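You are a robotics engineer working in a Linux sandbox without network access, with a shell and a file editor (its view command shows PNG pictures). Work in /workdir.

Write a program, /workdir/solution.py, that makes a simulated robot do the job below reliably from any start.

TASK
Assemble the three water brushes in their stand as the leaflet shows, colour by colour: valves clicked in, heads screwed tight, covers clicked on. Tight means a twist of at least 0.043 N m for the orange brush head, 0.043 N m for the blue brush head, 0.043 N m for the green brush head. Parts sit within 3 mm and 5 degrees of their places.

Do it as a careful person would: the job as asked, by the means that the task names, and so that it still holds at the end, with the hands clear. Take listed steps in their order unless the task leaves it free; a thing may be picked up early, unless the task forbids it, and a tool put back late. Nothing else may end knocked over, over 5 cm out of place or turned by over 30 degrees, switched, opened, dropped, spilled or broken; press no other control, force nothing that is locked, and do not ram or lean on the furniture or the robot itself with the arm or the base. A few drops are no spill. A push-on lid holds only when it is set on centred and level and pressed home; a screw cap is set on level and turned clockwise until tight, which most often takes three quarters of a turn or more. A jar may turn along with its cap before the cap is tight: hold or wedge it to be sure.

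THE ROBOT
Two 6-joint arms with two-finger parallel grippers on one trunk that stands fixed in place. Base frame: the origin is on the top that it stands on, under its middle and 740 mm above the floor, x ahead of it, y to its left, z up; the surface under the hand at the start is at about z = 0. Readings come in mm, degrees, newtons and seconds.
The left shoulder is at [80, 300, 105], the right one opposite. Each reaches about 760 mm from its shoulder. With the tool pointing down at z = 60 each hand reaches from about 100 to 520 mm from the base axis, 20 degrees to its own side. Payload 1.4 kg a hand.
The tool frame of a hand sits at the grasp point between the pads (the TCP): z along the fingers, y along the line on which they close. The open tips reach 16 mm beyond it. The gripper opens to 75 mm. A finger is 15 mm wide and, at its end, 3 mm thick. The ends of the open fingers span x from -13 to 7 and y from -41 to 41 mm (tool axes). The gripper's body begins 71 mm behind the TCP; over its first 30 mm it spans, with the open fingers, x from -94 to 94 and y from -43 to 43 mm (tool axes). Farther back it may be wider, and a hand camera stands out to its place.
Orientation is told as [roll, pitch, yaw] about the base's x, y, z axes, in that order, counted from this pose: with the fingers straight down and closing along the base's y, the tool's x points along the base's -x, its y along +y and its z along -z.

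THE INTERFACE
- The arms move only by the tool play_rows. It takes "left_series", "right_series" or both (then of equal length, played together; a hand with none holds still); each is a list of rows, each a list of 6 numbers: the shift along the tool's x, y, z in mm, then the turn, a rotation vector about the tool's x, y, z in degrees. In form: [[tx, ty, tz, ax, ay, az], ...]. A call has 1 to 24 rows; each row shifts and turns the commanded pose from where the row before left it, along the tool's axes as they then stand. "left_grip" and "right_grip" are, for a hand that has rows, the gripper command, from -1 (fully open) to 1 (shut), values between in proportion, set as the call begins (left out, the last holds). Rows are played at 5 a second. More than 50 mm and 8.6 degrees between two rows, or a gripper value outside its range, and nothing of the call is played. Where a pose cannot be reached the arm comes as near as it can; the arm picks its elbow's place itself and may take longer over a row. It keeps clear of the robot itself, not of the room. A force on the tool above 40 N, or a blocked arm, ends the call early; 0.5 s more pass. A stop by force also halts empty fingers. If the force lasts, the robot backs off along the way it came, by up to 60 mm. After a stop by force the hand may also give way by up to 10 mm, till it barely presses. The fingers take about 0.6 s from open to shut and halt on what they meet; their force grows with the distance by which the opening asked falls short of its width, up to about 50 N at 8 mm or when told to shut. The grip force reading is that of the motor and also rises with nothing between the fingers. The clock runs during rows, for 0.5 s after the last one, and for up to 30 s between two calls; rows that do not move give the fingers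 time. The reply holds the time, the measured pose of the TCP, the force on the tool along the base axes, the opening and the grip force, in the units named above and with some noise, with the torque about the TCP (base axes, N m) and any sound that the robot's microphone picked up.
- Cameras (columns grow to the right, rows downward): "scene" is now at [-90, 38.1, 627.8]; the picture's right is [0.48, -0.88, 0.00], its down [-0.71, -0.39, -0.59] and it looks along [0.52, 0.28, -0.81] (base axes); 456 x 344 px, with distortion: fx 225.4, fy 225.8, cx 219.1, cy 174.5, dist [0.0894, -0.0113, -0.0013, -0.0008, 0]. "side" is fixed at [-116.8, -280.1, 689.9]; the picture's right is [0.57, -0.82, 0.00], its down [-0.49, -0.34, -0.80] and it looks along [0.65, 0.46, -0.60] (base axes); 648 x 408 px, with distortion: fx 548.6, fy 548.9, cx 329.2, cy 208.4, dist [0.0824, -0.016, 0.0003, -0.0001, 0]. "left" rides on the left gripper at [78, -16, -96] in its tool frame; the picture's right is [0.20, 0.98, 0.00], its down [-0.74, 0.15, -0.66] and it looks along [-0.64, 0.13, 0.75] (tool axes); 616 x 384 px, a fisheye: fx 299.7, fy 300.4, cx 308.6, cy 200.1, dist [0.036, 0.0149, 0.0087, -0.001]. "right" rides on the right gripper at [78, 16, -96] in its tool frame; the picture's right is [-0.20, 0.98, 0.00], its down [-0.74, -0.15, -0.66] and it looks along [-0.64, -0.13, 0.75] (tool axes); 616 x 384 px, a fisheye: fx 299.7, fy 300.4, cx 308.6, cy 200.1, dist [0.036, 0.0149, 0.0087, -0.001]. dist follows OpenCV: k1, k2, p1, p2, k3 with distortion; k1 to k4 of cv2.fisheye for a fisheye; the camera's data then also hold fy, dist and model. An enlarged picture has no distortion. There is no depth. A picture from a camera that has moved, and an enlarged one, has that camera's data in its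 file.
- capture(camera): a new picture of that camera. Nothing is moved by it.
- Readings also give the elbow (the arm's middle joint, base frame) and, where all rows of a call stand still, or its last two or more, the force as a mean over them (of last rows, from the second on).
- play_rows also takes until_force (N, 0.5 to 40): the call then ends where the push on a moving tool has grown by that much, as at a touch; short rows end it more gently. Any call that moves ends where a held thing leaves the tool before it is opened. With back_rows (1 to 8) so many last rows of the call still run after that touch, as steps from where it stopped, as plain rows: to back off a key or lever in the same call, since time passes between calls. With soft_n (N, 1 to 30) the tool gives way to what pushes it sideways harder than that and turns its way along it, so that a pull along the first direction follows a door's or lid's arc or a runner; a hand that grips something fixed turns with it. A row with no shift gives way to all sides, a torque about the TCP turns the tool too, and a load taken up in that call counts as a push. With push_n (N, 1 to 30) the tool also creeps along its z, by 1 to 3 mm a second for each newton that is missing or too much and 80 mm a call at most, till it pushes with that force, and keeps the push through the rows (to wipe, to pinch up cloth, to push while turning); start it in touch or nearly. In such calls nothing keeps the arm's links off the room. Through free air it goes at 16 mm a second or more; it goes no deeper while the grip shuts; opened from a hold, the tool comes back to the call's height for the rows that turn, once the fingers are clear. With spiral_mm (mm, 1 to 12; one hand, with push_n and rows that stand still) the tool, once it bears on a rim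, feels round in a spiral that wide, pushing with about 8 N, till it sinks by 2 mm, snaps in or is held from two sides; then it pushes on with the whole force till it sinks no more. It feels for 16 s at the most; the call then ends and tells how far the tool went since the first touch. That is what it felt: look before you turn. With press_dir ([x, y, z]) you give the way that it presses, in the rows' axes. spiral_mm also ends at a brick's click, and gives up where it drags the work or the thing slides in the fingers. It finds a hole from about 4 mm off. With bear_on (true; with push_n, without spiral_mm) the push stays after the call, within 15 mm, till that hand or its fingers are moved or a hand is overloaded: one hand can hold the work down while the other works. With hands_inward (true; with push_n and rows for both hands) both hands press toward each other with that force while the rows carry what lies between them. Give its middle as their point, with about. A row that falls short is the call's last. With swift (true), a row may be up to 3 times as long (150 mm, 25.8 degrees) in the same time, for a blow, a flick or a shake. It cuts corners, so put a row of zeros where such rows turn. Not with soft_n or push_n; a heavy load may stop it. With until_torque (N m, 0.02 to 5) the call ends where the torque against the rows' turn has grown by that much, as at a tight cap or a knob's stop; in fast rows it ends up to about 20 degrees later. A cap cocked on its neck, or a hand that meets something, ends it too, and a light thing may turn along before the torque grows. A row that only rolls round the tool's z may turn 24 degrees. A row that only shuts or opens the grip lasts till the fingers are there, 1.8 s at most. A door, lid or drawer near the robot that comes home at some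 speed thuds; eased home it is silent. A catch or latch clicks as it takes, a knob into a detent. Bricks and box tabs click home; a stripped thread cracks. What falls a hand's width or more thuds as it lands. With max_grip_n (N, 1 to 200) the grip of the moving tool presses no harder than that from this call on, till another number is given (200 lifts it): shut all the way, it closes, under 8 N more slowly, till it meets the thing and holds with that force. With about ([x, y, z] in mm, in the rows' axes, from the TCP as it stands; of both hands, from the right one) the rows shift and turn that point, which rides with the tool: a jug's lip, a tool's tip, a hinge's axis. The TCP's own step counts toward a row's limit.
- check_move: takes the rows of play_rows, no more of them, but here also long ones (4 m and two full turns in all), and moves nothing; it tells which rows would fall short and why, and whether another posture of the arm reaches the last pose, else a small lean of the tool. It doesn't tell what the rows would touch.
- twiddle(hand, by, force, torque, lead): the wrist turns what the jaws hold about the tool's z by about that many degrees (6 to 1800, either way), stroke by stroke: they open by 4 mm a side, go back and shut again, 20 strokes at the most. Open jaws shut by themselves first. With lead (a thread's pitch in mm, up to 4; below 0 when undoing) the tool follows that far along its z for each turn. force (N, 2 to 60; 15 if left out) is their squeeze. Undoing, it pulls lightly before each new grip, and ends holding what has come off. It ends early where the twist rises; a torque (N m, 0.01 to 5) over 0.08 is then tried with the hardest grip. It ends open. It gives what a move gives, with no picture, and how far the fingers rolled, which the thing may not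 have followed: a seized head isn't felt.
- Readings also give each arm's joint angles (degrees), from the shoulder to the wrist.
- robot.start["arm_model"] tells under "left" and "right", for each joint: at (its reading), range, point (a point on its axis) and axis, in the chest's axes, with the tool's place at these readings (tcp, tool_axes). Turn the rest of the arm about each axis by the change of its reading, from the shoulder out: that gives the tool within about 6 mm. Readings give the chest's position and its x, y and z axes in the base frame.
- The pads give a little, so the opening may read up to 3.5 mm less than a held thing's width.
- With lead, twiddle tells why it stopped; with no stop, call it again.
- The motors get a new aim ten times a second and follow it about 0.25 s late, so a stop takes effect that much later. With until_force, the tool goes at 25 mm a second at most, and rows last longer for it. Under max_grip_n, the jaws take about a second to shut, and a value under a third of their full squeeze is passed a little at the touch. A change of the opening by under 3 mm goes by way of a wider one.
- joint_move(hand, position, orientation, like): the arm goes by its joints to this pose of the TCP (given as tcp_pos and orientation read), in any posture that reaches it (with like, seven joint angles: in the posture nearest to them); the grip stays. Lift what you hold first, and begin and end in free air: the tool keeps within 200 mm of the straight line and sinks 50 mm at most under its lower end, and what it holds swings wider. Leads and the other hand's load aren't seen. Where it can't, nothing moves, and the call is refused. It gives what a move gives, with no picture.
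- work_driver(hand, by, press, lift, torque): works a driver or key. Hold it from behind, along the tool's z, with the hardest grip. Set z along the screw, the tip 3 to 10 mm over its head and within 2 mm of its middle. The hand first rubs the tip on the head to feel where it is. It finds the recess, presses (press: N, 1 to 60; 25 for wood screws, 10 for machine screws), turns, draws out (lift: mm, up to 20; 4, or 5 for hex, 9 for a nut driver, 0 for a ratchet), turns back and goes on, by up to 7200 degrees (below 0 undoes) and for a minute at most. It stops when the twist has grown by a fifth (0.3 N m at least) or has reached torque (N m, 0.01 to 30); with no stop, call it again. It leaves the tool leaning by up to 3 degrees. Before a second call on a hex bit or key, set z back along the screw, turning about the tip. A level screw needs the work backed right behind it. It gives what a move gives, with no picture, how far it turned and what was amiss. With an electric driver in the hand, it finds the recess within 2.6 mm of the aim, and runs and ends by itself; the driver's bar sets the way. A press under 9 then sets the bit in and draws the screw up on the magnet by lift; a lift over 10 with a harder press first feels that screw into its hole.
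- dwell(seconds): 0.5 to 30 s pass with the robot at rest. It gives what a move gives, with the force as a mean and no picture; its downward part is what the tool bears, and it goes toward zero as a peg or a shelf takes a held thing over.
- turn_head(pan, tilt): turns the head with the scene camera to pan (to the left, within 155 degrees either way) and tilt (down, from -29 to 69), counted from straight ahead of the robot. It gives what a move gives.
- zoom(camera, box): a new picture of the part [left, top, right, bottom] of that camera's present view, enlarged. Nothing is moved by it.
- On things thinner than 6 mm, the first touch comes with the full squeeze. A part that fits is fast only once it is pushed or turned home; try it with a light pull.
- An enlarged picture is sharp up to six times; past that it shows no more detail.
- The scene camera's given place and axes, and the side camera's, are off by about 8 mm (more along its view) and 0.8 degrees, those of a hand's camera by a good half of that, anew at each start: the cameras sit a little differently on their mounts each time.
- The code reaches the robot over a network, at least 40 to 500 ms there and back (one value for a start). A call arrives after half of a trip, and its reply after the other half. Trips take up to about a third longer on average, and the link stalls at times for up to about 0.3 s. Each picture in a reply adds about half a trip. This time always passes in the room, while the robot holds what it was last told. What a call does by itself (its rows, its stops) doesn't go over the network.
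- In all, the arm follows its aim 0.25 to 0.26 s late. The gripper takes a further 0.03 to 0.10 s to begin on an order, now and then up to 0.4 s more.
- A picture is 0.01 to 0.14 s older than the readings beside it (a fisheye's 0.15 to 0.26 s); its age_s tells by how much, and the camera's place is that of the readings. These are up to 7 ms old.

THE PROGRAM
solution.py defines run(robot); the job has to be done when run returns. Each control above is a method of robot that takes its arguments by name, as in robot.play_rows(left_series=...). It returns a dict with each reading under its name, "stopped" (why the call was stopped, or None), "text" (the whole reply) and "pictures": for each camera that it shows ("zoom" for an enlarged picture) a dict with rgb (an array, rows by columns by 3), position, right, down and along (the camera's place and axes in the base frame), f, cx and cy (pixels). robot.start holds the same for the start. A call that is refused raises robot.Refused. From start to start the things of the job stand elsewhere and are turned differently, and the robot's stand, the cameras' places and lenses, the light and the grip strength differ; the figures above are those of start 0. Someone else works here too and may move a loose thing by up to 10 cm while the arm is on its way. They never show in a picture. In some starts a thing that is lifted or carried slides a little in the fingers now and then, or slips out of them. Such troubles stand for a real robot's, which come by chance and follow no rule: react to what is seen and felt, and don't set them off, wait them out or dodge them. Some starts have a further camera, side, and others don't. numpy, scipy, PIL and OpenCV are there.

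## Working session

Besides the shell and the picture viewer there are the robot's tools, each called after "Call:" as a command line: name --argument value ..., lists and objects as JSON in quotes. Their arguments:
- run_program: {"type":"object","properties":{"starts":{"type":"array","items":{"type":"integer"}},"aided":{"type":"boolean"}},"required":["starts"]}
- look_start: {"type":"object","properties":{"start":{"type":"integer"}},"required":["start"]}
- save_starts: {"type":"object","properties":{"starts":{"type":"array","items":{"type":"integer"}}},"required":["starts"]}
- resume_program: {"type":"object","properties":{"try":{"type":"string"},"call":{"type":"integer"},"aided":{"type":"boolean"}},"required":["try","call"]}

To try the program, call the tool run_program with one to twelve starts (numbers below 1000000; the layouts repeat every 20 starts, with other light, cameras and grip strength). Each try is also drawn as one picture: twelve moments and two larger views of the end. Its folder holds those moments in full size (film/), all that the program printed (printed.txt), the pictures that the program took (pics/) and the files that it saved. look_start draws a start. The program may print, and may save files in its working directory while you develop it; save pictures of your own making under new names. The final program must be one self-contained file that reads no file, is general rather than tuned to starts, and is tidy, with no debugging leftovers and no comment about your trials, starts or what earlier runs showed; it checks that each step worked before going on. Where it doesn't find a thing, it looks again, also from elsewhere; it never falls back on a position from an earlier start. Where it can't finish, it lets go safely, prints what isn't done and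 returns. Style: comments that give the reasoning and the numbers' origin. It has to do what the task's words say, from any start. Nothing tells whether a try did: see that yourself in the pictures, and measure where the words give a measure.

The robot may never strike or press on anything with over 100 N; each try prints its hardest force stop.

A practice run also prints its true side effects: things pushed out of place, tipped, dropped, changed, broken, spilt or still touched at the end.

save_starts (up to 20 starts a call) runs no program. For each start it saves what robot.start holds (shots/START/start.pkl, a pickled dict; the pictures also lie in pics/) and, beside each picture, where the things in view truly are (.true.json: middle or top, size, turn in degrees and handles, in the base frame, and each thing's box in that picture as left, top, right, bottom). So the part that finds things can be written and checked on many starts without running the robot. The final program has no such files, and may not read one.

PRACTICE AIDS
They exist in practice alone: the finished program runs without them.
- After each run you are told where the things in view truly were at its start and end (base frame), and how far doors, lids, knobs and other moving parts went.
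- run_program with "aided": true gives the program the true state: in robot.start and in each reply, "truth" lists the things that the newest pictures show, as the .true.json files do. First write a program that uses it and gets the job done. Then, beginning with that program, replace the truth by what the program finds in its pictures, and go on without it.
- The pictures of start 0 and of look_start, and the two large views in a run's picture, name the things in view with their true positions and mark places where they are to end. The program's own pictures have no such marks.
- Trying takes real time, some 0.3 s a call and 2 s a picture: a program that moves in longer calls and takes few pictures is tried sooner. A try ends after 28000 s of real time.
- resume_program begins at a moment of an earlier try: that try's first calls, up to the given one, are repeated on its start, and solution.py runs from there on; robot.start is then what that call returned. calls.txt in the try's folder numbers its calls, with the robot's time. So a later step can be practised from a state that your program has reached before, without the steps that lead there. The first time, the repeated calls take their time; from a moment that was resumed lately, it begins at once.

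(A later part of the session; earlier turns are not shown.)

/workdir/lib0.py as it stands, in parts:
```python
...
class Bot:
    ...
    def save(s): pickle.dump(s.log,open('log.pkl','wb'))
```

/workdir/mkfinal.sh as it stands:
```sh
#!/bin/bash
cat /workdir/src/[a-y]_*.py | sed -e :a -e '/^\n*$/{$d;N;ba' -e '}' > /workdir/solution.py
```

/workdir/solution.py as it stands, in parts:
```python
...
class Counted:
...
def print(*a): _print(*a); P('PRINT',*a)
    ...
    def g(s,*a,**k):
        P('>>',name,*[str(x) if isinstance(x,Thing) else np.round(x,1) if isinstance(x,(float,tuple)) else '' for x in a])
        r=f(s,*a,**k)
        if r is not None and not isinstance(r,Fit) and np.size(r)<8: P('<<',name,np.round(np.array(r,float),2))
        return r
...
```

```bash
cd /workdir; for s in 11 12 13; do echo == $s; ls runs/067_start$s | tr '\n' ' '; echo; grep -E "^REL|torque|PRINT|SLIP|^END" runs/067_start$s/log.txt | cut -c1-170 | awk '/^REL/{printf "%s:%s(b%s) ", substr($2,1,1),$3,$5; next}{print "\n"$0}'; done
```

```text
== 11
calls.txt ckpt.pkl film film.png log.txt pics pics.pkl printed.txt solution.py 
o:142.0(b7.0) o:96.0(b-2.0) o:-4.0(b-11.0) o:-105.0(b-20.0) o:155.0(b-29.0) o:54.0(b-38.0) o:-45.0(b-48.0) o:-145.0(b-58.0) o:142.0(b-94.0) o:142.0(b158.0) 
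   . 362 845.0 stopped in row 3 (left hand): the torque grew by the amount asked; the commanded pose is now the measured one [542.  172.2 143.9] lead [-37.  41. -99.] F [
b:-98.0(b-81.0) b:-156.0(b-93.0) b:78.0(b-106.0) b:-50.0(b-119.0) b:-176.0(b-131.0) b:56.0(b-143.0) b:-71.0(b-156.0) b:-98.0(b93.0) b:-97.0(b-47.0) 
   . 476 1109.8 stopped in row 3 (left hand): the torque grew by the amount asked; the commanded pose is now the measured one [475.7 172.1 141.9] lead [-16.  49. -85.] F 
g:-81.0(b-88.0) g:-141.0(b-100.0) g:87.0(b-112.0) g:-44.0(b-125.0) g:-177.0(b-137.0) g:51.0(b-149.0) g:-62.0(b179.0) g:-80.0(b53.0) g:-80.0(b-91.0) 
   . 584 1349.4 stopped in row 3 (left hand): the torque grew by the amount asked; the commanded pose is now the measured one [414.2 177.  141.4] lead [ -9.  24. -57.] F 

   hold [13.9 -0.1 27.8] ang -43.2 SLIP 0.7 mm 4.9 deg

PRINT All three brushes are assembled.

END calls 676 pics [146] cpu 98 real 1625
== 12
calls.txt ckpt.pkl film film.png log.txt pics pics.pkl printed.txt solution.py 

   hold [-77.   -7.   70.9] ang 54.2 SLIP 2.6 mm 1.6 deg

PRINT blue barrel: the arm stopped (stopped in row 8 (left hand): the held thing left the tool; the commanded pose is now the measured one)

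   hold [-79.6  -3.7  66.2] ang 57.4 SLIP 3.6 mm 2.2 deg
o:-101.0(b-118.0) o:-144.0(b-125.0) o:125.0(b-134.0) o:36.0(b-142.0) o:-55.0(b-150.0) o:-145.0(b-159.0) o:124.0(b-166.0) o:35.0(b-175.0) o:-56.0(b176.0) o:-102.0(b122.0) o:-101.0(b23.0) 
   . 418 960.1 stopped in row 2 (left hand): the torque grew by the amount asked; the commanded pose is now the measured one [545.9 175.8 137. ] lead [ -38.   44. -100.] 
b:-79.0(b-99.0) b:-141.0(b-112.0) b:81.0(b-124.0) b:-55.0(b-138.0) b:167.0(b-150.0) b:31.0(b-165.0) b:-78.0(b153.0) b:-78.0(b3.0) 
   . 526 1217.2 stopped in row 3 (left hand): the torque grew by the amount asked; the commanded pose is now the measured one [480.5 173.5 137. ] lead [ -0.  51. -72.] F 
g:-88.0(b-81.0) g:-155.0(b-94.0) g:59.0(b-108.0) g:-87.0(b-122.0) g:127.0(b-136.0) g:-20.0(b-149.0) g:-89.0(b120.0) g:-88.0(b-40.0) 
   . 632 1470.8 stopped in row 3 (left hand): the torque grew by the amount asked; the commanded pose is now the measured one [417.2 176.9 136.2] lead [ -0.  26. -55.] F 

PRINT All three brushes are assembled.

END calls 718 pics [171] cpu 119 real 1691
== 13
calls.txt ckpt.pkl film film.png log.txt pics pics.pkl printed.txt solution.py 
o:120.0(b20.0) o:75.0(b11.0) o:-25.0(b2.0) o:-125.0(b-6.0) o:134.0(b-14.0) o:35.0(b-25.0) o:-65.0(b-34.0) o:-165.0(b-43.0) o:120.0(b-78.0) o:120.0(b172.0) 
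   . 355 882.2 stopped in row 3 (left hand): the torque grew by the amount asked; the commanded pose is now the measured one [544.4 176.1 143.6] lead [-40.  38. -91.] F [
b:-96.0(b-80.0) b:-153.0(b-92.0) b:80.0(b-105.0) b:-48.0(b-117.0) b:-175.0(b-130.0) b:57.0(b-142.0) b:-69.0(b-155.0) b:-96.0(b92.0) b:-96.0(b-48.0) 
   . 467 1156.6 stopped in row 3 (left hand): the torque grew by the amount asked; the commanded pose is now the measured one [479.2 174.7 140.6] lead [-17.  42. -70.] F 
g:-87.0(b-83.0) g:-149.0(b-96.0) g:74.0(b-109.0) g:-63.0(b-122.0) g:161.0(b-136.0) g:25.0(b-149.0) g:-86.0(b172.0) g:-86.0(b22.0) 
   . 568 1396.1 stopped in row 3 (left hand): the torque grew by the amount asked; the commanded pose is now the measured one [416.1 176.4 138.9] lead [-12.  24. -52.] F 

PRINT All three brushes are assembled.

END calls 655 pics [147] cpu 111 real 1667
```

```bash
cd /workdir; ./mkfinal.sh; cp solution.py final_a.py; awk 'length>120' solution.py | wc -l; grep -n -E "pickle|open\(|truth|import " solution.py; python3 -c "
import runpy; g=runpy.run_path('solution.py'); print(g['run'])"; md5sum solution.py
```

```text
0
17:import itertools
18:from contextlib import suppress
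19:from dataclasses import dataclass
21:import cv2
22:import numpy as np
23:from scipy.ndimage import median_filter
24:from scipy.optimize import least_squares
25:from scipy.spatial import ConvexHull
26:from scipy.spatial.transform import Rotation
<function run at 0x7f91b3e82de0>
c49416b586f959b2744ea2876c568a6e  solution.py
```

Call:
run_program --starts '[384,405,426,447,468,489,510,531,552,573]'

```text
start 384: the program ran to its end; ended at 1768 s after 678 calls; force stops 0; side effects: none; picture: runs/068_start384/film.png
truly, at the start (base frame, mm): orange brush barrel middle [721.0, 189.0, 22.0], turned 90.0 degrees; blue brush barrel middle [721.0, 129.0, 22.0], turned 90.0 degrees; green brush barrel middle [721.0, 249.0, 22.0], turned 90.0 degrees; orange brush valve middle [335.0, 130.0, 22.0], turned 180.0 degrees; orange brush head middle [270.0, 250.0, 39.0], turned 180.0 degrees; orange bristle cover middle [205.0, 190.0, 33.0], turned 180.0 degrees; blue brush valve middle [335.0, 250.0, 22.0], turned 180.0 degrees; blue brush head middle [270.0, 190.0, 40.0], turned 180.0 degrees; blue bristle cover middle [205.0, 130.0, 33.0], turned 180.0 degrees; green brush valve middle [335.0, 190.0, 22.0], turned 180.0 degrees; green brush head middle [270.0, 130.0, 42.0], turned 180.0 degrees; green bristle cover middle [205.0, 250.0, 33.0], turned 180.0 degrees; water brush stand middle [485.0, 180.0, 29.0], turned 180.0 degrees; water brush leaflet middle [390.0, -130.0, 133.0], turned 178.0 degrees; brush project board middle [485.0, 160.0, 12.0], turned 180.0 degrees
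truly, at the end (base frame, mm): orange brush barrel middle [550.0, 181.0, 69.0], turned 153.0 degrees; blue brush barrel middle [485.0, 180.0, 69.0], turned -51.0 degrees; green brush barrel middle [420.0, 180.0, 69.0], turned -99.0 degrees; orange brush valve middle [550.0, 181.0, 121.0], turned -31.0 degrees; orange brush head middle [550.0, 181.0, 143.0], turned -76.0 degrees; orange bristle cover middle [550.0, 181.0, 161.0], turned -125.0 degrees; blue brush valve middle [485.0, 180.0, 121.0], turned -154.0 degrees; blue brush head middle [485.0, 180.0, 144.0], turned -147.0 degrees; blue bristle cover middle [485.0, 180.0, 161.0], turned -165.0 degrees; green brush valve middle [420.0, 180.0, 121.0], turned 165.0 degrees; green brush head middle [420.0, 180.0, 146.0], turned -179.0 degrees; green bristle cover middle [420.0, 180.0, 161.0], turned 143.0 degrees; water brush leaflet middle [390.0, -130.0, 133.0], turned 178.0 degrees; water brush stand middle [485.0, 181.0, 29.0], turned -180.0 degrees; brush project board middle [485.0, 160.0, 12.0], turned 180.0 degrees
All three brushes are assembled.

start 405: the program ran to its end; ended at 1635 s after 614 calls; force stops 0; side effects: none; picture: runs/068_start405/film.png
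truly, at the start (base frame, mm): orange brush barrel middle [721.0, 189.0, 22.0], turned 90.0 degrees; blue brush barrel middle [721.0, 129.0, 22.0], turned 90.0 degrees; green brush barrel middle [721.0, 249.0, 22.0], turned 90.0 degrees; orange brush valve middle [335.0, 130.0, 22.0], turned 180.0 degrees; orange brush head middle [270.0, 250.0, 39.0], turned 180.0 degrees; orange bristle cover middle [205.0, 190.0, 33.0], turned 180.0 degrees; blue brush valve middle [335.0, 250.0, 22.0], turned 180.0 degrees; blue brush head middle [270.0, 190.0, 40.0], turned 180.0 degrees; blue bristle cover middle [205.0, 130.0, 33.0], turned 180.0 degrees; green brush valve middle [335.0, 190.0, 22.0], turned 180.0 degrees; green brush head middle [270.0, 130.0, 42.0], turned 180.0 degrees; green bristle cover middle [205.0, 250.0, 33.0], turned 180.0 degrees; water brush stand middle [485.0, 180.0, 29.0], turned 180.0 degrees; brush project board middle [485.0, 160.0, 12.0], turned 180.0 degrees; water brush leaflet middle [540.0, -156.0, 133.0], turned 169.0 degrees
truly, at the end (base frame, mm): orange brush barrel middle [550.0, 180.0, 69.0], turned 34.0 degrees; blue brush barrel middle [485.0, 180.0, 69.0], turned -53.0 degrees; green brush barrel middle [420.0, 181.0, 69.0], turned 17.0 degrees; orange brush valve middle [550.0, 180.0, 121.0], turned -28.0 degrees; orange brush head middle [550.0, 180.0, 143.0], turned -65.0 degrees; orange bristle cover middle [550.0, 180.0, 161.0], turned -125.0 degrees; blue brush valve middle [485.0, 180.0, 121.0], turned -148.0 degrees; blue brush head middle [485.0, 180.0, 144.0], turned -151.0 degrees; blue bristle cover middle [485.0, 180.0, 161.0], turned -165.0 degrees; green brush valve middle [420.0, 180.0, 121.0], turned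 -87.0 degrees; green brush head middle [420.0, 180.0, 146.0], turned -71.0 degrees; green bristle cover middle [420.0, 180.0, 161.0], turned 142.0 degrees; water brush leaflet middle [540.0, -156.0, 133.0], turned 169.0 degrees; water brush stand middle [485.0, 180.0, 29.0], turned 180.0 degrees; brush project board middle [485.0, 160.0, 12.0], turned 180.0 degrees
All three brushes are assembled.

start 426: the program ran to its end; ended at 1677 s after 672 calls; force stops 0; side effects: none; picture: runs/068_start426/film.png
truly, at the start (base frame, mm): orange brush barrel middle [721.0, 189.0, 22.0], turned 90.0 degrees; blue brush barrel middle [721.0, 129.0, 22.0], turned 90.0 degrees; green brush barrel middle [721.0, 249.0, 22.0], turned 90.0 degrees; orange brush valve middle [335.0, 130.0, 22.0], turned 180.0 degrees; orange brush head middle [270.0, 250.0, 39.0], turned 180.0 degrees; orange bristle cover middle [205.0, 190.0, 33.0], turned 180.0 degrees; blue brush valve middle [335.0, 250.0, 22.0], turned 180.0 degrees; blue brush head middle [270.0, 190.0, 40.0], turned 180.0 degrees; blue bristle cover middle [205.0, 130.0, 33.0], turned 180.0 degrees; green brush valve middle [335.0, 190.0, 22.0], turned 180.0 degrees; green brush head middle [270.0, 130.0, 42.0], turned 180.0 degrees; green bristle cover middle [205.0, 250.0, 33.0], turned 180.0 degrees; water brush stand middle [485.0, 180.0, 29.0], turned 180.0 degrees; brush project board middle [485.0, 160.0, 12.0], turned 180.0 degrees; water brush leaflet middle [575.0, -146.0, 133.0], turned 178.0 degrees
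truly, at the end (base frame, mm): orange brush barrel middle [550.0, 180.0, 69.0], turned 155.0 degrees; blue brush barrel middle [485.0, 180.0, 69.0], turned -58.0 degrees; green brush barrel middle [420.0, 180.0, 69.0], turned 13.0 degrees; orange brush valve middle [550.0, 180.0, 121.0], turned -23.0 degrees; orange brush head middle [550.0, 180.0, 143.0], turned -72.0 degrees; orange bristle cover middle [550.0, 180.0, 161.0], turned -126.0 degrees; blue brush head middle [485.0, 180.0, 144.0], turned -154.0 degrees; blue bristle cover middle [485.0, 180.0, 161.0], turned -165.0 degrees; green brush valve middle [420.0, 180.0, 121.0], turned -92.0 degrees; green brush head middle [420.0, 180.0, 146.0], turned -74.0 degrees; green bristle cover middle [420.0, 180.0, 161.0], turned 141.0 degrees; water brush leaflet middle [575.0, -146.0, 133.0], turned 178.0 degrees; water brush stand middle [485.0, 180.0, 29.0], turned 180.0 degrees; brush project board middle [485.0, 160.0, 12.0], turned 180.0 degrees
green cover: the fingers stand at 0 mm, not on it
All three brushes are assembled.

start 447: the program ran to its end; ended at 1566 s after 645 calls; force stops 0; side effects: none; picture: runs/068_start447/film.png
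truly, at the start (base frame, mm): orange brush barrel middle [721.0, 189.0, 22.0], turned 90.0 degrees; blue brush barrel middle [721.0, 129.0, 22.0], turned 90.0 degrees; green brush barrel middle [721.0, 249.0, 22.0], turned 90.0 degrees; orange brush valve middle [335.0, 130.0, 22.0], turned 180.0 degrees; orange brush head middle [270.0, 250.0, 39.0], turned 180.0 degrees; orange bristle cover middle [205.0, 190.0, 33.0], turned 180.0 degrees; blue brush valve middle [335.0, 250.0, 22.0], turned 180.0 degrees; blue brush head middle [270.0, 190.0, 40.0], turned 180.0 degrees; blue bristle cover middle [205.0, 130.0, 33.0], turned 180.0 degrees; green brush valve middle [335.0, 190.0, 22.0], turned 180.0 degrees; green brush head middle [270.0, 130.0, 42.0], turned 180.0 degrees; green bristle cover middle [205.0, 250.0, 33.0], turned 180.0 degrees; water brush stand middle [485.0, 180.0, 29.0], turned 180.0 degrees; water brush leaflet middle [417.0, -135.0, 133.0], turned -178.0 degrees; brush project board middle [485.0, 160.0, 12.0], turned 180.0 degrees
truly, at the end (base frame, mm): orange brush barrel middle [550.0, 180.0, 69.0], turned -73.0 degrees; blue brush barrel middle [485.0, 180.0, 69.0], turned -55.0 degrees; green brush barrel middle [420.0, 180.0, 69.0], turned -52.0 degrees; orange brush valve middle [550.0, 180.0, 121.0], turned -136.0 degrees; orange brush head middle [550.0, 180.0, 143.0], turned 175.0 degrees; orange bristle cover middle [550.0, 180.0, 161.0], turned -122.0 degrees; blue brush valve middle [485.0, 180.0, 121.0], turned -160.0 degrees; blue brush head middle [485.0, 180.0, 144.0], turned -151.0 degrees; blue bristle cover middle [485.0, 180.0, 161.0], turned -165.0 degrees; green brush valve middle [420.0, 180.0, 121.0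], turned -156.0 degrees; green brush head middle [420.0, 180.0, 146.0], turned -150.0 degrees; green bristle cover middle [420.0, 180.0, 161.0], turned 142.0 degrees; water brush leaflet middle [417.0, -135.0, 133.0], turned -178.0 degrees; water brush stand middle [485.0, 180.0, 29.0], turned 180.0 degrees; brush project board middle [485.0, 160.0, 12.0], turned 180.0 degrees
All three brushes are assembled.

start 468: the program ran to its end; ended at 1893 s after 694 calls; force stops 0; side effects: none; picture: runs/068_start468/film.png
truly, at the start (base frame, mm): orange brush barrel middle [721.0, 189.0, 22.0], turned 90.0 degrees; blue brush barrel middle [721.0, 129.0, 22.0], turned 90.0 degrees; green brush barrel middle [721.0, 249.0, 22.0], turned 90.0 degrees; orange brush valve middle [335.0, 130.0, 22.0], turned 180.0 degrees; orange brush head middle [270.0, 250.0, 39.0], turned 180.0 degrees; orange bristle cover middle [205.0, 190.0, 33.0], turned 180.0 degrees; blue brush valve middle [335.0, 250.0, 22.0], turned 180.0 degrees; blue brush head middle [270.0, 190.0, 40.0], turned 180.0 degrees; blue bristle cover middle [205.0, 130.0, 33.0], turned 180.0 degrees; green brush valve middle [335.0, 190.0, 22.0], turned 180.0 degrees; green brush head middle [270.0, 130.0, 42.0], turned 180.0 degrees; green bristle cover middle [205.0, 250.0, 33.0], turned 180.0 degrees; water brush stand middle [485.0, 180.0, 29.0], turned 180.0 degrees; water brush leaflet middle [492.0, -156.0, 133.0], turned 177.0 degrees; brush project board middle [485.0, 160.0, 12.0], turned 180.0 degrees
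truly, at the end (base frame, mm): orange brush barrel middle [550.0, 180.0, 69.0], turned 153.0 degrees; blue brush barrel middle [485.0, 180.0, 69.0], turned -47.0 degrees; green brush barrel middle [420.0, 180.0, 69.0], turned -101.0 degrees; orange brush valve middle [550.0, 180.0, 121.0], turned -30.0 degrees; orange brush head middle [550.0, 180.0, 143.0], turned -67.0 degrees; orange bristle cover middle [550.0, 180.0, 161.0], turned -123.0 degrees; blue brush valve middle [485.0, 180.0, 121.0], turned -141.0 degrees; blue brush head middle [485.0, 180.0, 144.0], turned -144.0 degrees; blue bristle cover middle [485.0, 180.0, 161.0], turned -166.0 degrees; green brush valve middle [420.0, 180.0, 121.0], turned 163.0 degrees; green brush head middle [420.0, 180.0, 146.0], turned 179.0 degrees; green bristle cover middle [420.0, 180.0, 161.0], turned 141.0 degrees; water brush leaflet middle [492.0, -156.0, 133.0], turned 177.0 degrees; water brush stand middle [485.0, 180.0, 29.0], turned 180.0 degrees; brush project board middle [485.0, 160.0, 12.0], turned 180.0 degrees
All three brushes are assembled.

start 489: the program ran to its end; ended at 1647 s after 642 calls; force stops 0; side effects: none; picture: runs/068_start489/film.png
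truly, at the start (base frame, mm): orange brush barrel middle [721.0, 189.0, 22.0], turned 90.0 degrees; blue brush barrel middle [721.0, 129.0, 22.0], turned 90.0 degrees; green brush barrel middle [721.0, 249.0, 22.0], turned 90.0 degrees; orange brush valve middle [335.0, 130.0, 22.0], turned 180.0 degrees; orange brush head middle [270.0, 250.0, 39.0], turned 180.0 degrees; orange bristle cover middle [205.0, 190.0, 33.0], turned 180.0 degrees; blue brush valve middle [335.0, 250.0, 22.0], turned 180.0 degrees; blue brush head middle [270.0, 190.0, 40.0], turned 180.0 degrees; blue bristle cover middle [205.0, 130.0, 33.0], turned 180.0 degrees; green brush valve middle [335.0, 190.0, 22.0], turned 180.0 degrees; green brush head middle [270.0, 130.0, 42.0], turned 180.0 degrees; green bristle cover middle [205.0, 250.0, 33.0], turned 180.0 degrees; water brush stand middle [485.0, 180.0, 29.0], turned 180.0 degrees; brush project board middle [485.0, 160.0, 12.0], turned 180.0 degrees; water brush leaflet middle [520.0, -157.0, 133.0], turned -176.0 degrees
truly, at the end (base frame, mm): orange brush barrel middle [550.0, 180.0, 69.0], turned 119.0 degrees; blue brush barrel middle [486.0, 180.0, 69.0], turned 3.0 degrees; green brush barrel middle [421.0, 180.0, 69.0], turned -50.0 degrees; orange brush valve middle [550.0, 180.0, 121.0], turned -68.0 degrees; orange brush head middle [550.0, 180.0, 143.0], turned -107.0 degrees; orange bristle cover middle [550.0, 180.0, 161.0], turned -127.0 degrees; blue brush valve middle [486.0, 180.0, 121.0], turned -73.0 degrees; blue brush head middle [486.0, 180.0, 144.0], turned -76.0 degrees; blue bristle cover middle [486.0, 180.0, 161.0], turned -125.0 degrees; green brush valve middle [421.0, 180.0, 121.0], turned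 -162.0 degrees; green brush head middle [421.0, 180.0, 146.0], turned -144.0 degrees; green bristle cover middle [421.0, 180.0, 161.0], turned 142.0 degrees; water brush leaflet middle [520.0, -157.0, 133.0], turned -176.0 degrees; water brush stand middle [485.0, 180.0, 29.0], turned 180.0 degrees; brush project board middle [485.0, 160.0, 12.0], turned 180.0 degrees
green cover: the arm stopped (out of reach)
All three brushes are assembled.

start 510: the program ran to its end; ended at 1882 s after 733 calls; force stops 0; side effects: none; picture: runs/068_start510/film.png
truly, at the start (base frame, mm): orange brush barrel middle [721.0, 189.0, 22.0], turned 90.0 degrees; blue brush barrel middle [721.0, 129.0, 22.0], turned 90.0 degrees; green brush barrel middle [721.0, 249.0, 22.0], turned 90.0 degrees; orange brush valve middle [335.0, 130.0, 22.0], turned 180.0 degrees; orange brush head middle [270.0, 250.0, 39.0], turned 180.0 degrees; orange bristle cover middle [205.0, 190.0, 33.0], turned 180.0 degrees; blue brush valve middle [335.0, 250.0, 22.0], turned 180.0 degrees; blue brush head middle [270.0, 190.0, 40.0], turned 180.0 degrees; blue bristle cover middle [205.0, 130.0, 33.0], turned 180.0 degrees; green brush valve middle [335.0, 190.0, 22.0], turned 180.0 degrees; green brush head middle [270.0, 130.0, 42.0], turned 180.0 degrees; green bristle cover middle [205.0, 250.0, 33.0], turned 180.0 degrees; water brush stand middle [485.0, 180.0, 29.0], turned 180.0 degrees; water brush leaflet middle [434.0, -121.0, 133.0], turned 178.0 degrees; brush project board middle [485.0, 160.0, 12.0], turned 180.0 degrees
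truly, at the end (base frame, mm): orange brush barrel middle [550.0, 180.0, 69.0], turned 142.0 degrees; blue brush barrel middle [485.0, 180.0, 69.0], turned 154.0 degrees; green brush barrel middle [419.0, 181.0, 69.0], turned -145.0 degrees; orange brush valve middle [550.0, 180.0, 121.0], turned -81.0 degrees; orange brush head middle [550.0, 180.0, 143.0], turned -86.0 degrees; orange bristle cover middle [550.0, 180.0, 161.0], turned -124.0 degrees; blue brush valve middle [485.0, 180.0, 121.0], turned 52.0 degrees; blue brush head middle [485.0, 180.0, 144.0], turned 58.0 degrees; blue bristle cover middle [485.0, 180.0, 161.0], turned -166.0 degrees; green brush valve middle [419.0, 181.0, 121.0], turned 147.0 degrees; green brush head middle [419.0, 181.0, 146.0], turned 163.0 degrees; green bristle cover middle [419.0, 181.0, 161.0], turned -150.0 degrees; water brush leaflet middle [434.0, -121.0, 133.0], turned 178.0 degrees; water brush stand middle [485.0, 180.0, 29.0], turned 180.0 degrees; brush project board middle [485.0, 160.0, 12.0], turned 180.0 degrees
green barrel: the arm stopped (stopped in row 7 (left hand): the held thing left the tool; the commanded pose is now the measured one)
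All three brushes are assembled.

start 531: the program ran to its end; ended at 1652 s after 672 calls; force stops 0; side effects: none; picture: runs/068_start531/film.png
truly, at the start (base frame, mm): orange brush barrel middle [721.0, 189.0, 22.0], turned 90.0 degrees; blue brush barrel middle [721.0, 129.0, 22.0], turned 90.0 degrees; green brush barrel middle [721.0, 249.0, 22.0], turned 90.0 degrees; orange brush valve middle [335.0, 130.0, 22.0], turned 180.0 degrees; orange brush head middle [270.0, 250.0, 39.0], turned 180.0 degrees; orange bristle cover middle [205.0, 190.0, 33.0], turned 180.0 degrees; blue brush valve middle [335.0, 250.0, 22.0], turned 180.0 degrees; blue brush head middle [270.0, 190.0, 40.0], turned 180.0 degrees; blue bristle cover middle [205.0, 130.0, 33.0], turned 180.0 degrees; green brush valve middle [335.0, 190.0, 22.0], turned 180.0 degrees; green brush head middle [270.0, 130.0, 42.0], turned 180.0 degrees; green bristle cover middle [205.0, 250.0, 33.0], turned 180.0 degrees; water brush stand middle [485.0, 180.0, 29.0], turned 180.0 degrees; water brush leaflet middle [468.0, -137.0, 133.0], turned 176.0 degrees; brush project board middle [485.0, 160.0, 12.0], turned 180.0 degrees
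truly, at the end (base frame, mm): orange brush barrel middle [550.0, 180.0, 69.0], turned 155.0 degrees; blue brush barrel middle [485.0, 180.0, 69.0], turned -55.0 degrees; green brush barrel middle [420.0, 180.0, 69.0], turned -98.0 degrees; orange brush valve middle [550.0, 180.0, 121.0], turned -26.0 degrees; orange brush head middle [550.0, 180.0, 143.0], turned -75.0 degrees; orange bristle cover middle [550.0, 180.0, 161.0], turned -126.0 degrees; blue brush valve middle [485.0, 180.0, 121.0], turned -146.0 degrees; blue brush head middle [485.0, 180.0, 144.0], turned -151.0 degrees; blue bristle cover middle [485.0, 180.0, 161.0], turned -166.0 degrees; green brush valve middle [420.0, 180.0, 121.0], turned 166.0 degrees; green brush head middle [420.0, 180.0, 146.0], turned -179.0 degrees; green bristle cover middle [420.0, 180.0, 161.0], turned 140.0 degrees; water brush leaflet middle [468.0, -137.0, 133.0], turned 176.0 degrees; water brush stand middle [485.0, 180.0, 29.0], turned 180.0 degrees; brush project board middle [485.0, 160.0, 12.0], turned 180.0 degrees
All three brushes are assembled.

start 552: the program ran to its end; ended at 1513 s after 631 calls; force stops 0; side effects: none; picture: runs/068_start552/film.png
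truly, at the start (base frame, mm): orange brush barrel middle [721.0, 189.0, 22.0], turned 90.0 degrees; blue brush barrel middle [721.0, 129.0, 22.0], turned 90.0 degrees; green brush barrel middle [721.0, 249.0, 22.0], turned 90.0 degrees; orange brush valve middle [335.0, 130.0, 22.0], turned 180.0 degrees; orange brush head middle [270.0, 250.0, 39.0], turned 180.0 degrees; orange bristle cover middle [205.0, 190.0, 33.0], turned 180.0 degrees; blue brush valve middle [335.0, 250.0, 22.0], turned 180.0 degrees; blue brush head middle [270.0, 190.0, 40.0], turned 180.0 degrees; blue bristle cover middle [205.0, 130.0, 33.0], turned 180.0 degrees; green brush valve middle [335.0, 190.0, 22.0], turned 180.0 degrees; green brush head middle [270.0, 130.0, 42.0], turned 180.0 degrees; green bristle cover middle [205.0, 250.0, 33.0], turned 180.0 degrees; water brush stand middle [485.0, 180.0, 29.0], turned 180.0 degrees; brush project board middle [485.0, 160.0, 12.0], turned 180.0 degrees; water brush leaflet middle [536.0, -128.0, 133.0], turned -179.0 degrees
truly, at the end (base frame, mm): orange brush barrel middle [550.0, 180.0, 69.0], turned 16.0 degrees; blue brush barrel middle [485.0, 180.0, 69.0], turned -137.0 degrees; green brush barrel middle [420.0, 180.0, 69.0], turned -54.0 degrees; orange brush valve middle [550.0, 180.0, 121.0], turned -79.0 degrees; orange brush head middle [550.0, 180.0, 143.0], turned -86.0 degrees; orange bristle cover middle [550.0, 180.0, 161.0], turned -125.0 degrees; blue brush valve middle [485.0, 180.0, 121.0], turned 123.0 degrees; blue brush head middle [485.0, 180.0, 144.0], turned 129.0 degrees; blue bristle cover middle [485.0, 180.0, 161.0], turned -166.0 degrees; green brush valve middle [420.0, 180.0, 121.0], turned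 -158.0 degrees; green brush head middle [420.0, 180.0, 146.0], turned -151.0 degrees; green bristle cover middle [420.0, 180.0, 161.0], turned 141.0 degrees; water brush leaflet middle [536.0, -128.0, 133.0], turned -179.0 degrees; water brush stand middle [485.0, 180.0, 29.0], turned 180.0 degrees; brush project board middle [485.0, 160.0, 12.0], turned 180.0 degrees
All three brushes are assembled.

start 573: the program ran to its end; ended at 1637 s after 663 calls; force stops 0; side effects: none; picture: runs/068_start573/film.png
truly, at the start (base frame, mm): orange brush barrel middle [721.0, 189.0, 22.0], turned 90.0 degrees; blue brush barrel middle [721.0, 129.0, 22.0], turned 90.0 degrees; green brush barrel middle [721.0, 249.0, 22.0], turned 90.0 degrees; orange brush valve middle [335.0, 130.0, 22.0], turned 180.0 degrees; orange brush head middle [270.0, 250.0, 39.0], turned 180.0 degrees; orange bristle cover middle [205.0, 190.0, 33.0], turned 180.0 degrees; blue brush valve middle [335.0, 250.0, 22.0], turned 180.0 degrees; blue brush head middle [270.0, 190.0, 40.0], turned 180.0 degrees; blue bristle cover middle [205.0, 130.0, 33.0], turned 180.0 degrees; green brush valve middle [335.0, 190.0, 22.0], turned 180.0 degrees; green brush head middle [270.0, 130.0, 42.0], turned 180.0 degrees; green bristle cover middle [205.0, 250.0, 33.0], turned 180.0 degrees; water brush stand middle [485.0, 180.0, 29.0], turned 180.0 degrees; water brush leaflet middle [447.0, -142.0, 133.0], turned -180.0 degrees; brush project board middle [485.0, 160.0, 12.0], turned 180.0 degrees
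truly, at the end (base frame, mm): orange brush barrel middle [550.0, 180.0, 69.0], turned 143.0 degrees; blue brush barrel middle [485.0, 180.0, 69.0], turned -65.0 degrees; green brush barrel middle [420.0, 180.0, 69.0], turned -131.0 degrees; orange brush valve middle [550.0, 180.0, 121.0], turned -44.0 degrees; orange brush head middle [550.0, 180.0, 143.0], turned -80.0 degrees; orange bristle cover middle [550.0, 180.0, 161.0], turned -114.0 degrees; blue brush valve middle [485.0, 180.0, 121.0], turned -158.0 degrees; blue brush head middle [485.0, 180.0, 144.0], turned -154.0 degrees; blue bristle cover middle [485.0, 180.0, 161.0], turned -165.0 degrees; green brush valve middle [420.0, 180.0, 121.0], turned 124.0 degrees; green brush head middle [420.0, 180.0, 146.0], turned 141.0 degrees; green bristle cover middle [420.0, 180.0, 161.0], turned 141.0 degrees; water brush leaflet middle [447.0, -142.0, 133.0], turned -180.0 degrees; water brush stand middle [485.0, 180.0, 29.0], turned 180.0 degrees; brush project board middle [485.0, 160.0, 12.0], turned 180.0 degrees
All three brushes are assembled.
```

View /workdir/runs/068_start426/film.png

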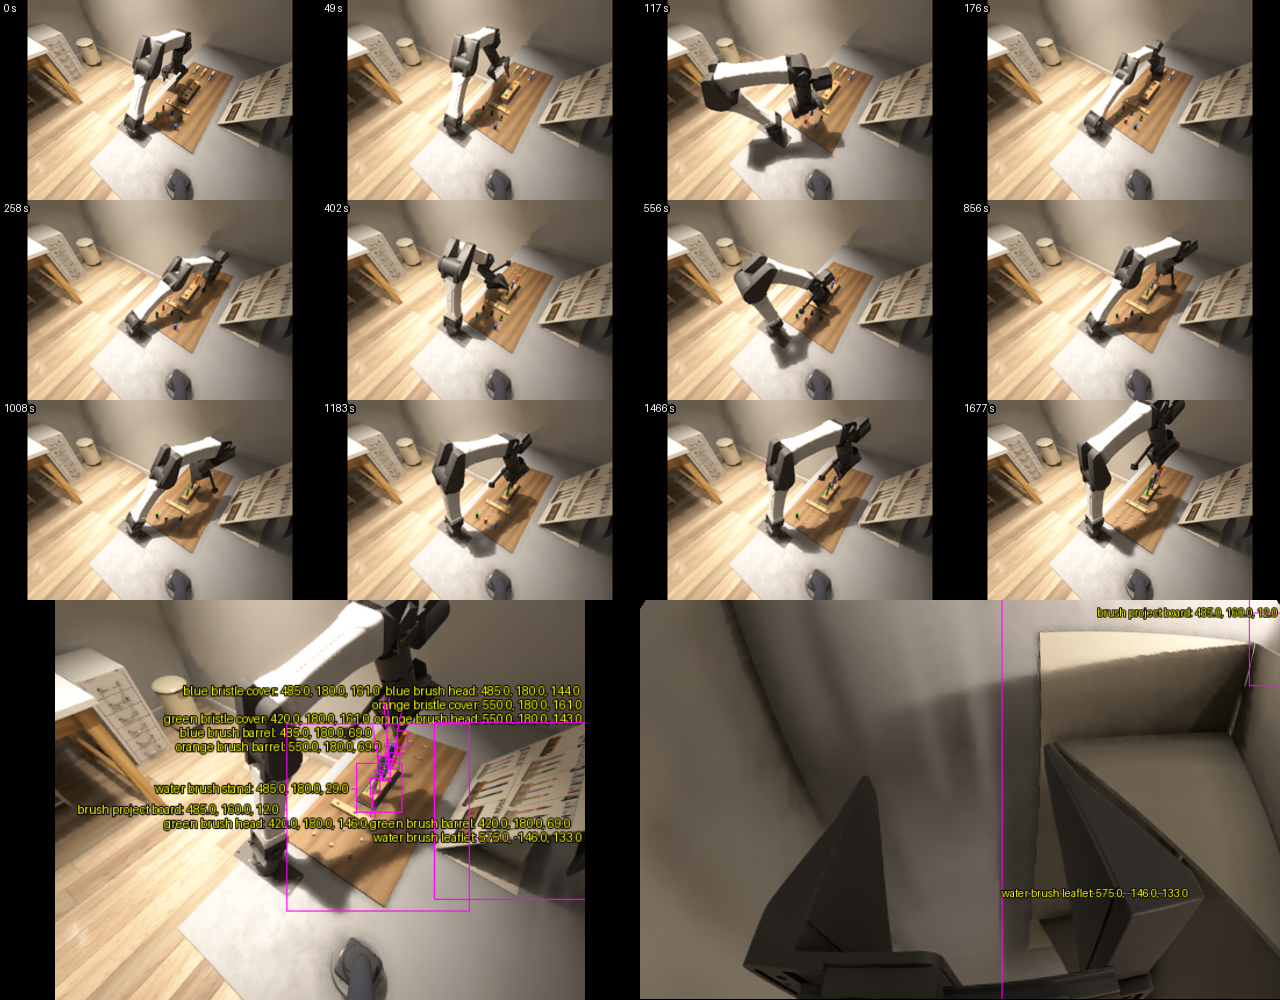

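```bash
cd /workdir; md5sum solution.py final_a.py; ls runs/068_start426 | tr '\n' ' '; echo; ls runs/068_start426/pics/*.png | wc -l; ls runs/068_start426/pics/*.png | sed 's/.*\///' | tr '\n' ' '; echo; head -5 runs/068_start426/calls.txt | cut -c1-250; echo ...; tail -60 runs/068_start426/calls.txt | cut -c1-170; echo; grep -n -i -E "stop|reach|left the" runs/068_start489/calls.txt runs/068_start510/calls.txt | cut -c1-220
```

```text
c49416b586f959b2744ea2876c568a6e  solution.py
c49416b586f959b2744ea2876c568a6e  final_a.py
calls.txt film film.png pics printed.txt solution.py 
160
000_left.png 000_right.png 000_scene.png 000_side.png 002_left.png 003_zoom.png 007_left.png 011_left.png 014_left.png 018_left.png 022_left.png 028_left.png 032_left.png 036_left.png 040_left.png 043_left.png 044_zoom.png 045_zoom.png 046_zoom.png 047_zoom.png 048_zoom.png 051_left.png 052_zoom.png 053_zoom.png 054_zoom.png 055_zoom.png 056_zoom.png 062_left.png 063_zoom.png 069_left.png 070_zoom.png 075_zoom.png 079_zoom.png 083_zoom.png 088_zoom.png 091_zoom.png 096_zoom.png 100_zoom.png 108_zoom.png 114_zoom.png 118_zoom.png 124_zoom.png 130_zoom.png 133_zoom.png 137_zoom.png 140_zoom.png 144_zoom.png 152_zoom.png 156_zoom.png 160_zoom.png 162_zoom.png 165_zoom.png 169_zoom.png 172_zoom.png 176_zoom.png 186_zoom.png 190_zoom.png 192_zoom.png 197_zoom.png 200_zoom.png 203_zoom.png 207_zoom.png 209_zoom.png 217_zoom.png 222_zoom.png 225_zoom.png 228_zoom.png 232_zoom.png 235_zoom.png 238_zoom.png 248_zoom.png 251_zoom.png 254_zoom.png 258_zoom.png 261_zoom.png 263_zoom.png 266_zoom.png 276_zoom.png 279_zoom.png 282_zoom.png 284_zoom.png 287_zoom.png 292_zoom.png 295_zoom.png 297_zoom.png 306_zoom.png 315_zoom.png 327_zoom.png 335_zoom.png 344_zoom.png 355_zoom.png 363_zoom.png 371_zoom.png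 381_zoom.png 389_zoom.png 404_zoom.png 406_zoom.png 411_zoom.png 414_zoom.png 417_zoom.png 420_zoom.png 422_zoom.png 430_zoom.png 439_zoom.png 447_zoom.png 455_zoom.png 464_zoom.png 472_zoom.png 481_zoom.png 489_zoom.png 497_zoom.png 511_zoom.png 513_zoom.png 516_zoom.png 519_zoom.png 521_zoom.png 524_zoom.png 534_zoom.png 542_zoom.png 551_zoom.png 560_zoom.png 569_zoom.png 577_zoom.png 587_zoom.png 597_zoom.png 610_zoom.png 613_zoom.png 615_zoom.png 618_zoom.png 621_zoom.png 624_zoom.png 631_zoom.png 635_zoom.png 638_zoom.png 641_zoom.png 643_zoom.png 646_zoom.png 650_zoom.png 653_zoom.png 660_zoom.png 664_zoom.png 669_zoom.png 672_zoom.png 675_zoom.png 678_zoom.png 686_left.png 690_left.png 692_left.png 693_zoom.png 698_left.png 700_left.png 701_zoom.png 705_zoom.png 707_zoom.png 712_zoom.png 716_zoom.png 719_zoom.png 722_zoom.png 724_zoom.png 731_zoom.png 
1 1.1 s dwell
2 1.2 s capture
3 1.4 s zoom
4 7.5 s play_rows
5 11.1 s play_rows
...
613 1524.7 s play_rows
614 1524.8 s zoom
615 1528.5 s play_rows
616 1532.3 s play_rows
617 1532.4 s zoom
618 1533.9 s play_rows
619 1535.8 s play_rows
620 1535.9 s zoom
621 1536.7 s joint_move
622 1537.9 s play_rows
623 1540.2 s play_rows
624 1541.6 s play_rows
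625 1553.6 s play_rows
626 1554.4 s play_rows
627 1554.5 s capture
628 1561.2 s play_rows
629 1566.6 s play_rows
630 1572.0 s play_rows
631 1572.1 s capture
632 1577.4 s play_rows
633 1577.5 s capture
634 1577.7 s zoom
635 1584.2 s play_rows
636 1589.6 s play_rows
637 1595.0 s play_rows
638 1596.2 s play_rows
639 1596.3 s capture
640 1601.1 s play_rows
641 1601.2 s capture
642 1601.4 s zoom
643 1604.2 s play_rows
644 1609.9 s play_rows
645 1615.3 s play_rows
646 1615.5 s zoom
647 1620.0 s play_rows
648 1620.1 s zoom
649 1623.8 s play_rows
650 1627.7 s play_rows
651 1631.5 s play_rows
652 1635.3 s play_rows
653 1635.4 s zoom
654 1636.9 s play_rows
655 1638.8 s play_rows
656 1638.9 s zoom
657 1644.8 s play_rows
658 1646.2 s play_rows
659 1646.3 s zoom
660 1650.3 s play_rows
661 1654.1 s play_rows
662 1654.2 s zoom
663 1658.3 s play_rows
664 1658.5 s zoom
665 1664.8 s play_rows
666 1667.0 s play_rows
667 1668.8 s play_rows
668 1670.8 s play_rows
669 1672.0 s play_rows
670 1673.5 s play_rows
671 1673.6 s zoom
672 1676.8 s play_rows
```

```bash
cd /workdir; python3 - <<'E'
from PIL import Image, ImageDraw
names=['217','248','276','672','675','678','693','701','705','712','716','731']
W=Image.new('RGB',(1600,1200))
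for k,n in enumerate(names):
    i=Image.open(f'runs/068_start426/pics/{n}_zoom.png').convert('RGB'); i.thumbnail((400,400)); ImageDraw.Draw(i).text((4,4),n,fill=(255,255,0)); W.paste(i,((k%4)*400,(k//4)*400))
W.save('v/b.png')
E
```

```text
(no output)
```

View /workdir/v/b.png

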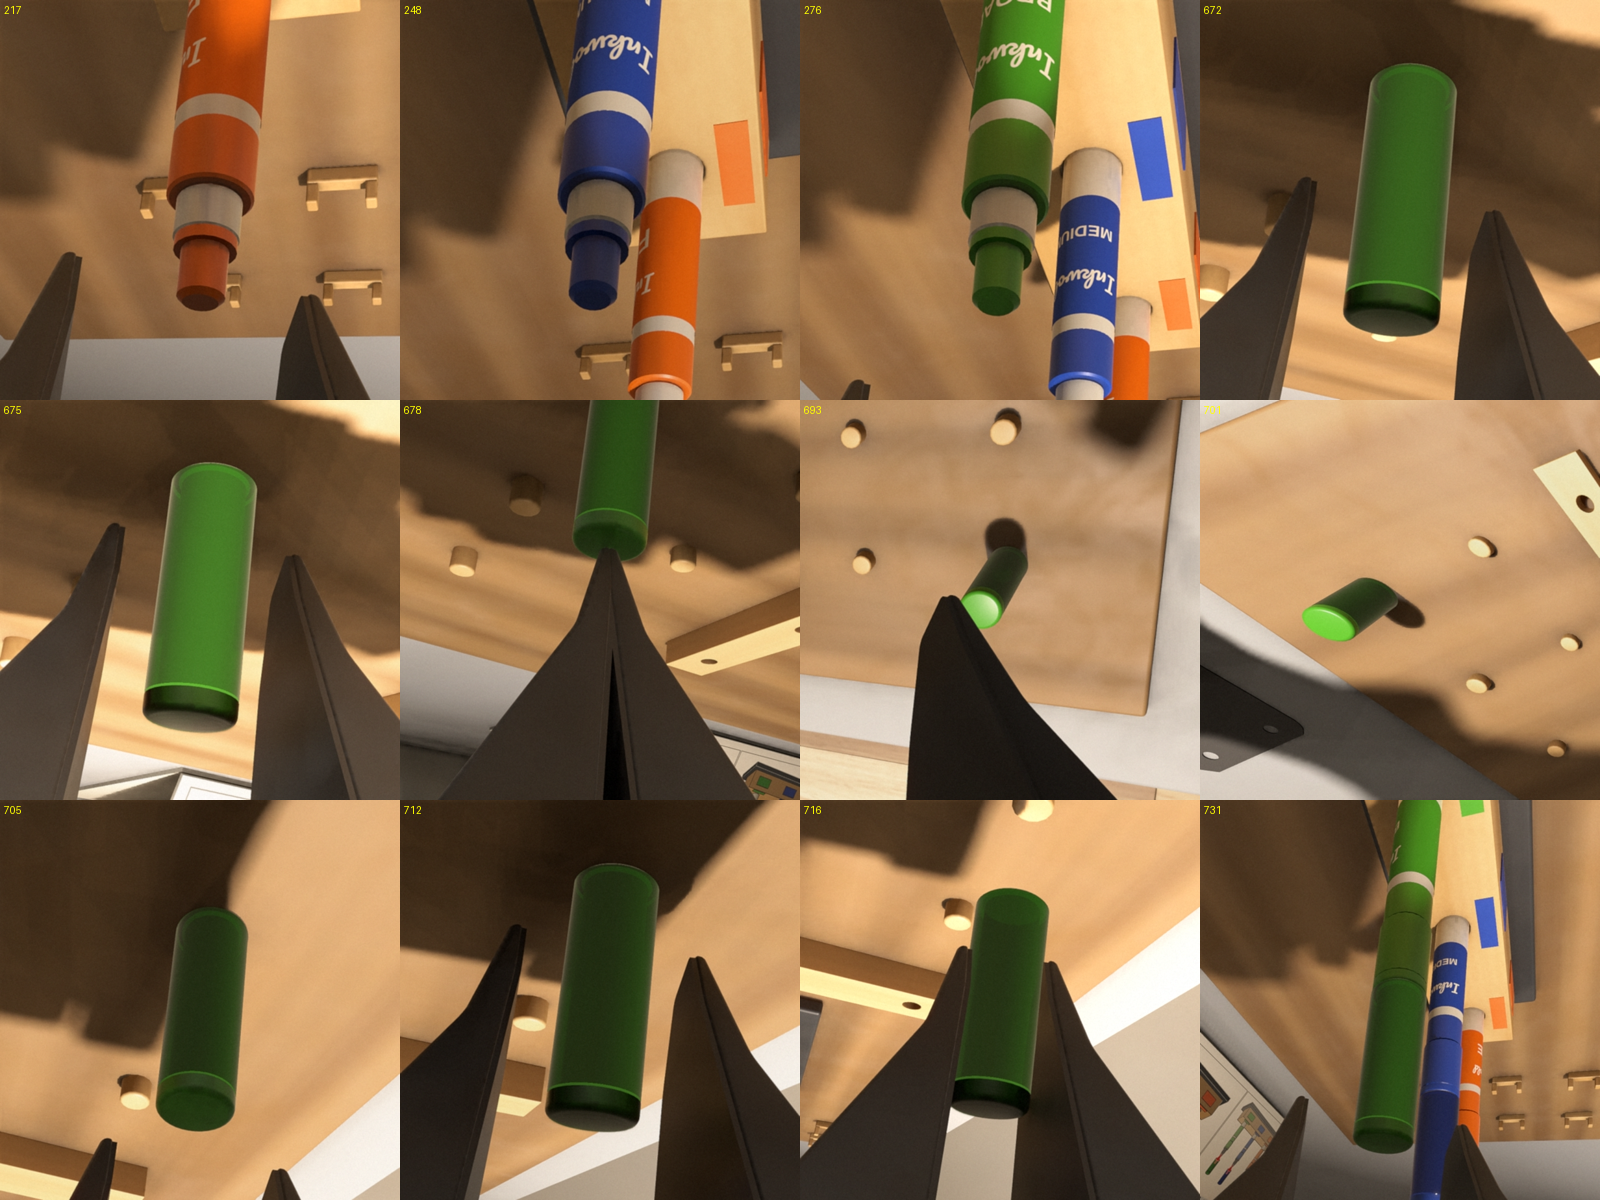

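```bash
cd /workdir; for s in 489 510; do echo == $s; grep -n joint_move runs/068_start$s/calls.txt | tr '\n' ';'; echo; ls runs/068_start$s/pics/*.png | sed 's/.*\///; s/_zoom.png/z/; s/_left.png/L/' | tr '\n' ' '; echo; done; tail -48 runs/068_start489/calls.txt | tr '\n' ';'
```

```text
== 489
353:353 897.4 s joint_move;456:456 1170.8 s joint_move;555:555 1431.4 s joint_move;
000L 000_right.png 000_scene.png 000_side.png 002L 003z 007L 010L 016L 020L 023L 027L 032L 036L 040L 044L 047L 048z 049z 050z 051z 054L 055z 056z 057z 060L 061z 062z 069z 073z 077z 083z 086z 089z 094z 098z 107z 114z 117z 121z 126z 129z 133z 136z 138z 146z 151z 154z 159z 162z 166z 169z 173z 180z 185z 187z 191z 195z 198z 201z 204z 212z 217z 219z 222z 225z 228z 232z 240z 243z 247z 249z 252z 254z 257z 266z 269z 272z 275z 278z 281z 284z 293z 301z 310z 319z 329z 337z 346z 354z 363z 371z 380z 388z 396z 410z 412z 415z 418z 422z 425z 434z 444z 454z 463z 471z 479z 488z 496z 504z 518z 520z 523z 526z 528z 531z 540z 549z 557z 566z 574z 582z 591z 599z 607z 621z 624z 626z 628z 631z 635z 638z 645z 649z 653z 655z 658z 661z 664z 671z 675z 678z 682z 691z 694z 701z 
== 510
131:131 343.0 s joint_move;132:132 343.9 s joint_move;424:424 1076.9 s joint_move;540:540 1390.7 s joint_move;647:647 1667.7 s joint_move;
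000L 000_right.png 000_scene.png 000_side.png 002L 003z 007L 011L 014L 018L 024L 028L 032L 036L 039L 040z 041z 042z 043z 044z 047L 048z 049z 050z 051z 054L 055z 056z 064z 068z 072z 074z 081z 084z 089z 093z 101z 107z 111z 114z 118z 122z 125z 129z 132z 140z 145z 148z 151z 156z 160z 170L 175L 176z 177z 178z 179z 180z 185L 186z 188L 189z 190z 191z 193L 194z 199L 200z 202L 203z 204z 207L 212L 213z 218z 220z 225z 229z 232z 235z 239z 248z 253z 256z 258z 261z 264z 268z 276z 280z 284z 287z 291z 294z 296z 300z 309z 312z 316z 321z 324z 326z 329z 339z 342z 345z 348z 354z 357z 360z 363z 367z 376z 386z 395z 403z 414z 422z 433z 444z 453z 461z 470z 484z 486z 489z 492z 495z 499z 509z 518z 529z 537z 547z 555z 563z 572z 583z 591z 604z 607z 610z 612z 615z 617z 620z 629z 638z 646z 654z 664z 672z 680z 689z 699z 715z 717z 721z 724z 728z 731z 738z 742z 745z 747z 750z 753z 756z 759z 767z 771z 774z 778z 781z 784z 787z 794z 
593 1528.9 s play_rows;594 1529.1 s zoom;595 1533.0 s play_rows;596 1533.3 s zoom;597 1535.0 s play_rows;598 1537.0 s play_rows;599 1537.2 s zoom;600 1543.7 s play_rows;601 1547.8 s play_rows;602 1548.1 s zoom;603 1552.0 s play_rows;604 1556.2 s play_rows;605 1556.5 s zoom;606 1562.5 s play_rows;607 1564.4 s play_rows;608 1566.4 s play_rows;609 1568.6 s play_rows;610 1569.9 s play_rows;611 1571.5 s play_rows;612 1571.8 s zoom;613 1573.7 s play_rows;614 1579.9 s play_rows;615 1583.7 s play_rows;616 1583.9 s zoom;617 1588.7 s play_rows;618 1592.7 s play_rows;619 1593.0 s zoom;620 1596.8 s play_rows;621 1600.6 s play_rows;622 1604.5 s play_rows;623 1604.8 s zoom;624 1606.5 s play_rows;625 1607.5 s play_rows;626 1610.5 s play_rows;627 1616.3 s play_rows;628 1617.5 s play_rows;629 1617.8 s zoom;630 1622.0 s play_rows;631 1625.9 s play_rows;632 1626.2 s zoom;633 1632.1 s play_rows;634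 1634.5 s play_rows;635 1636.5 s play_rows;636 1638.7 s play_rows;637 1640.0 s play_rows;638 1641.6 s play_rows;639 1641.9 s zoom;640 1646.9 s play_rows;
```

```bash
cd /workdir; python3 - <<'E'
from PIL import Image, ImageDraw
names=['510/pics/160_zoom','510/pics/170_left','510/pics/218_zoom','510/pics/794_zoom','489/pics/682_zoom','489/pics/691_zoom','489/pics/694_zoom','489/pics/701_zoom']
W=Image.new('RGB',(1600,800))
for k,n in enumerate(names):
    i=Image.open(f'runs/068_start{n}.png').convert('RGB'); i.thumbnail((400,400)); ImageDraw.Draw(i).text((4,4),n,fill=(255,255,0)); W.paste(i,((k%4)*400,(k//4)*400))
W.save('v/b.png')
E
```

```text
(no output)
```

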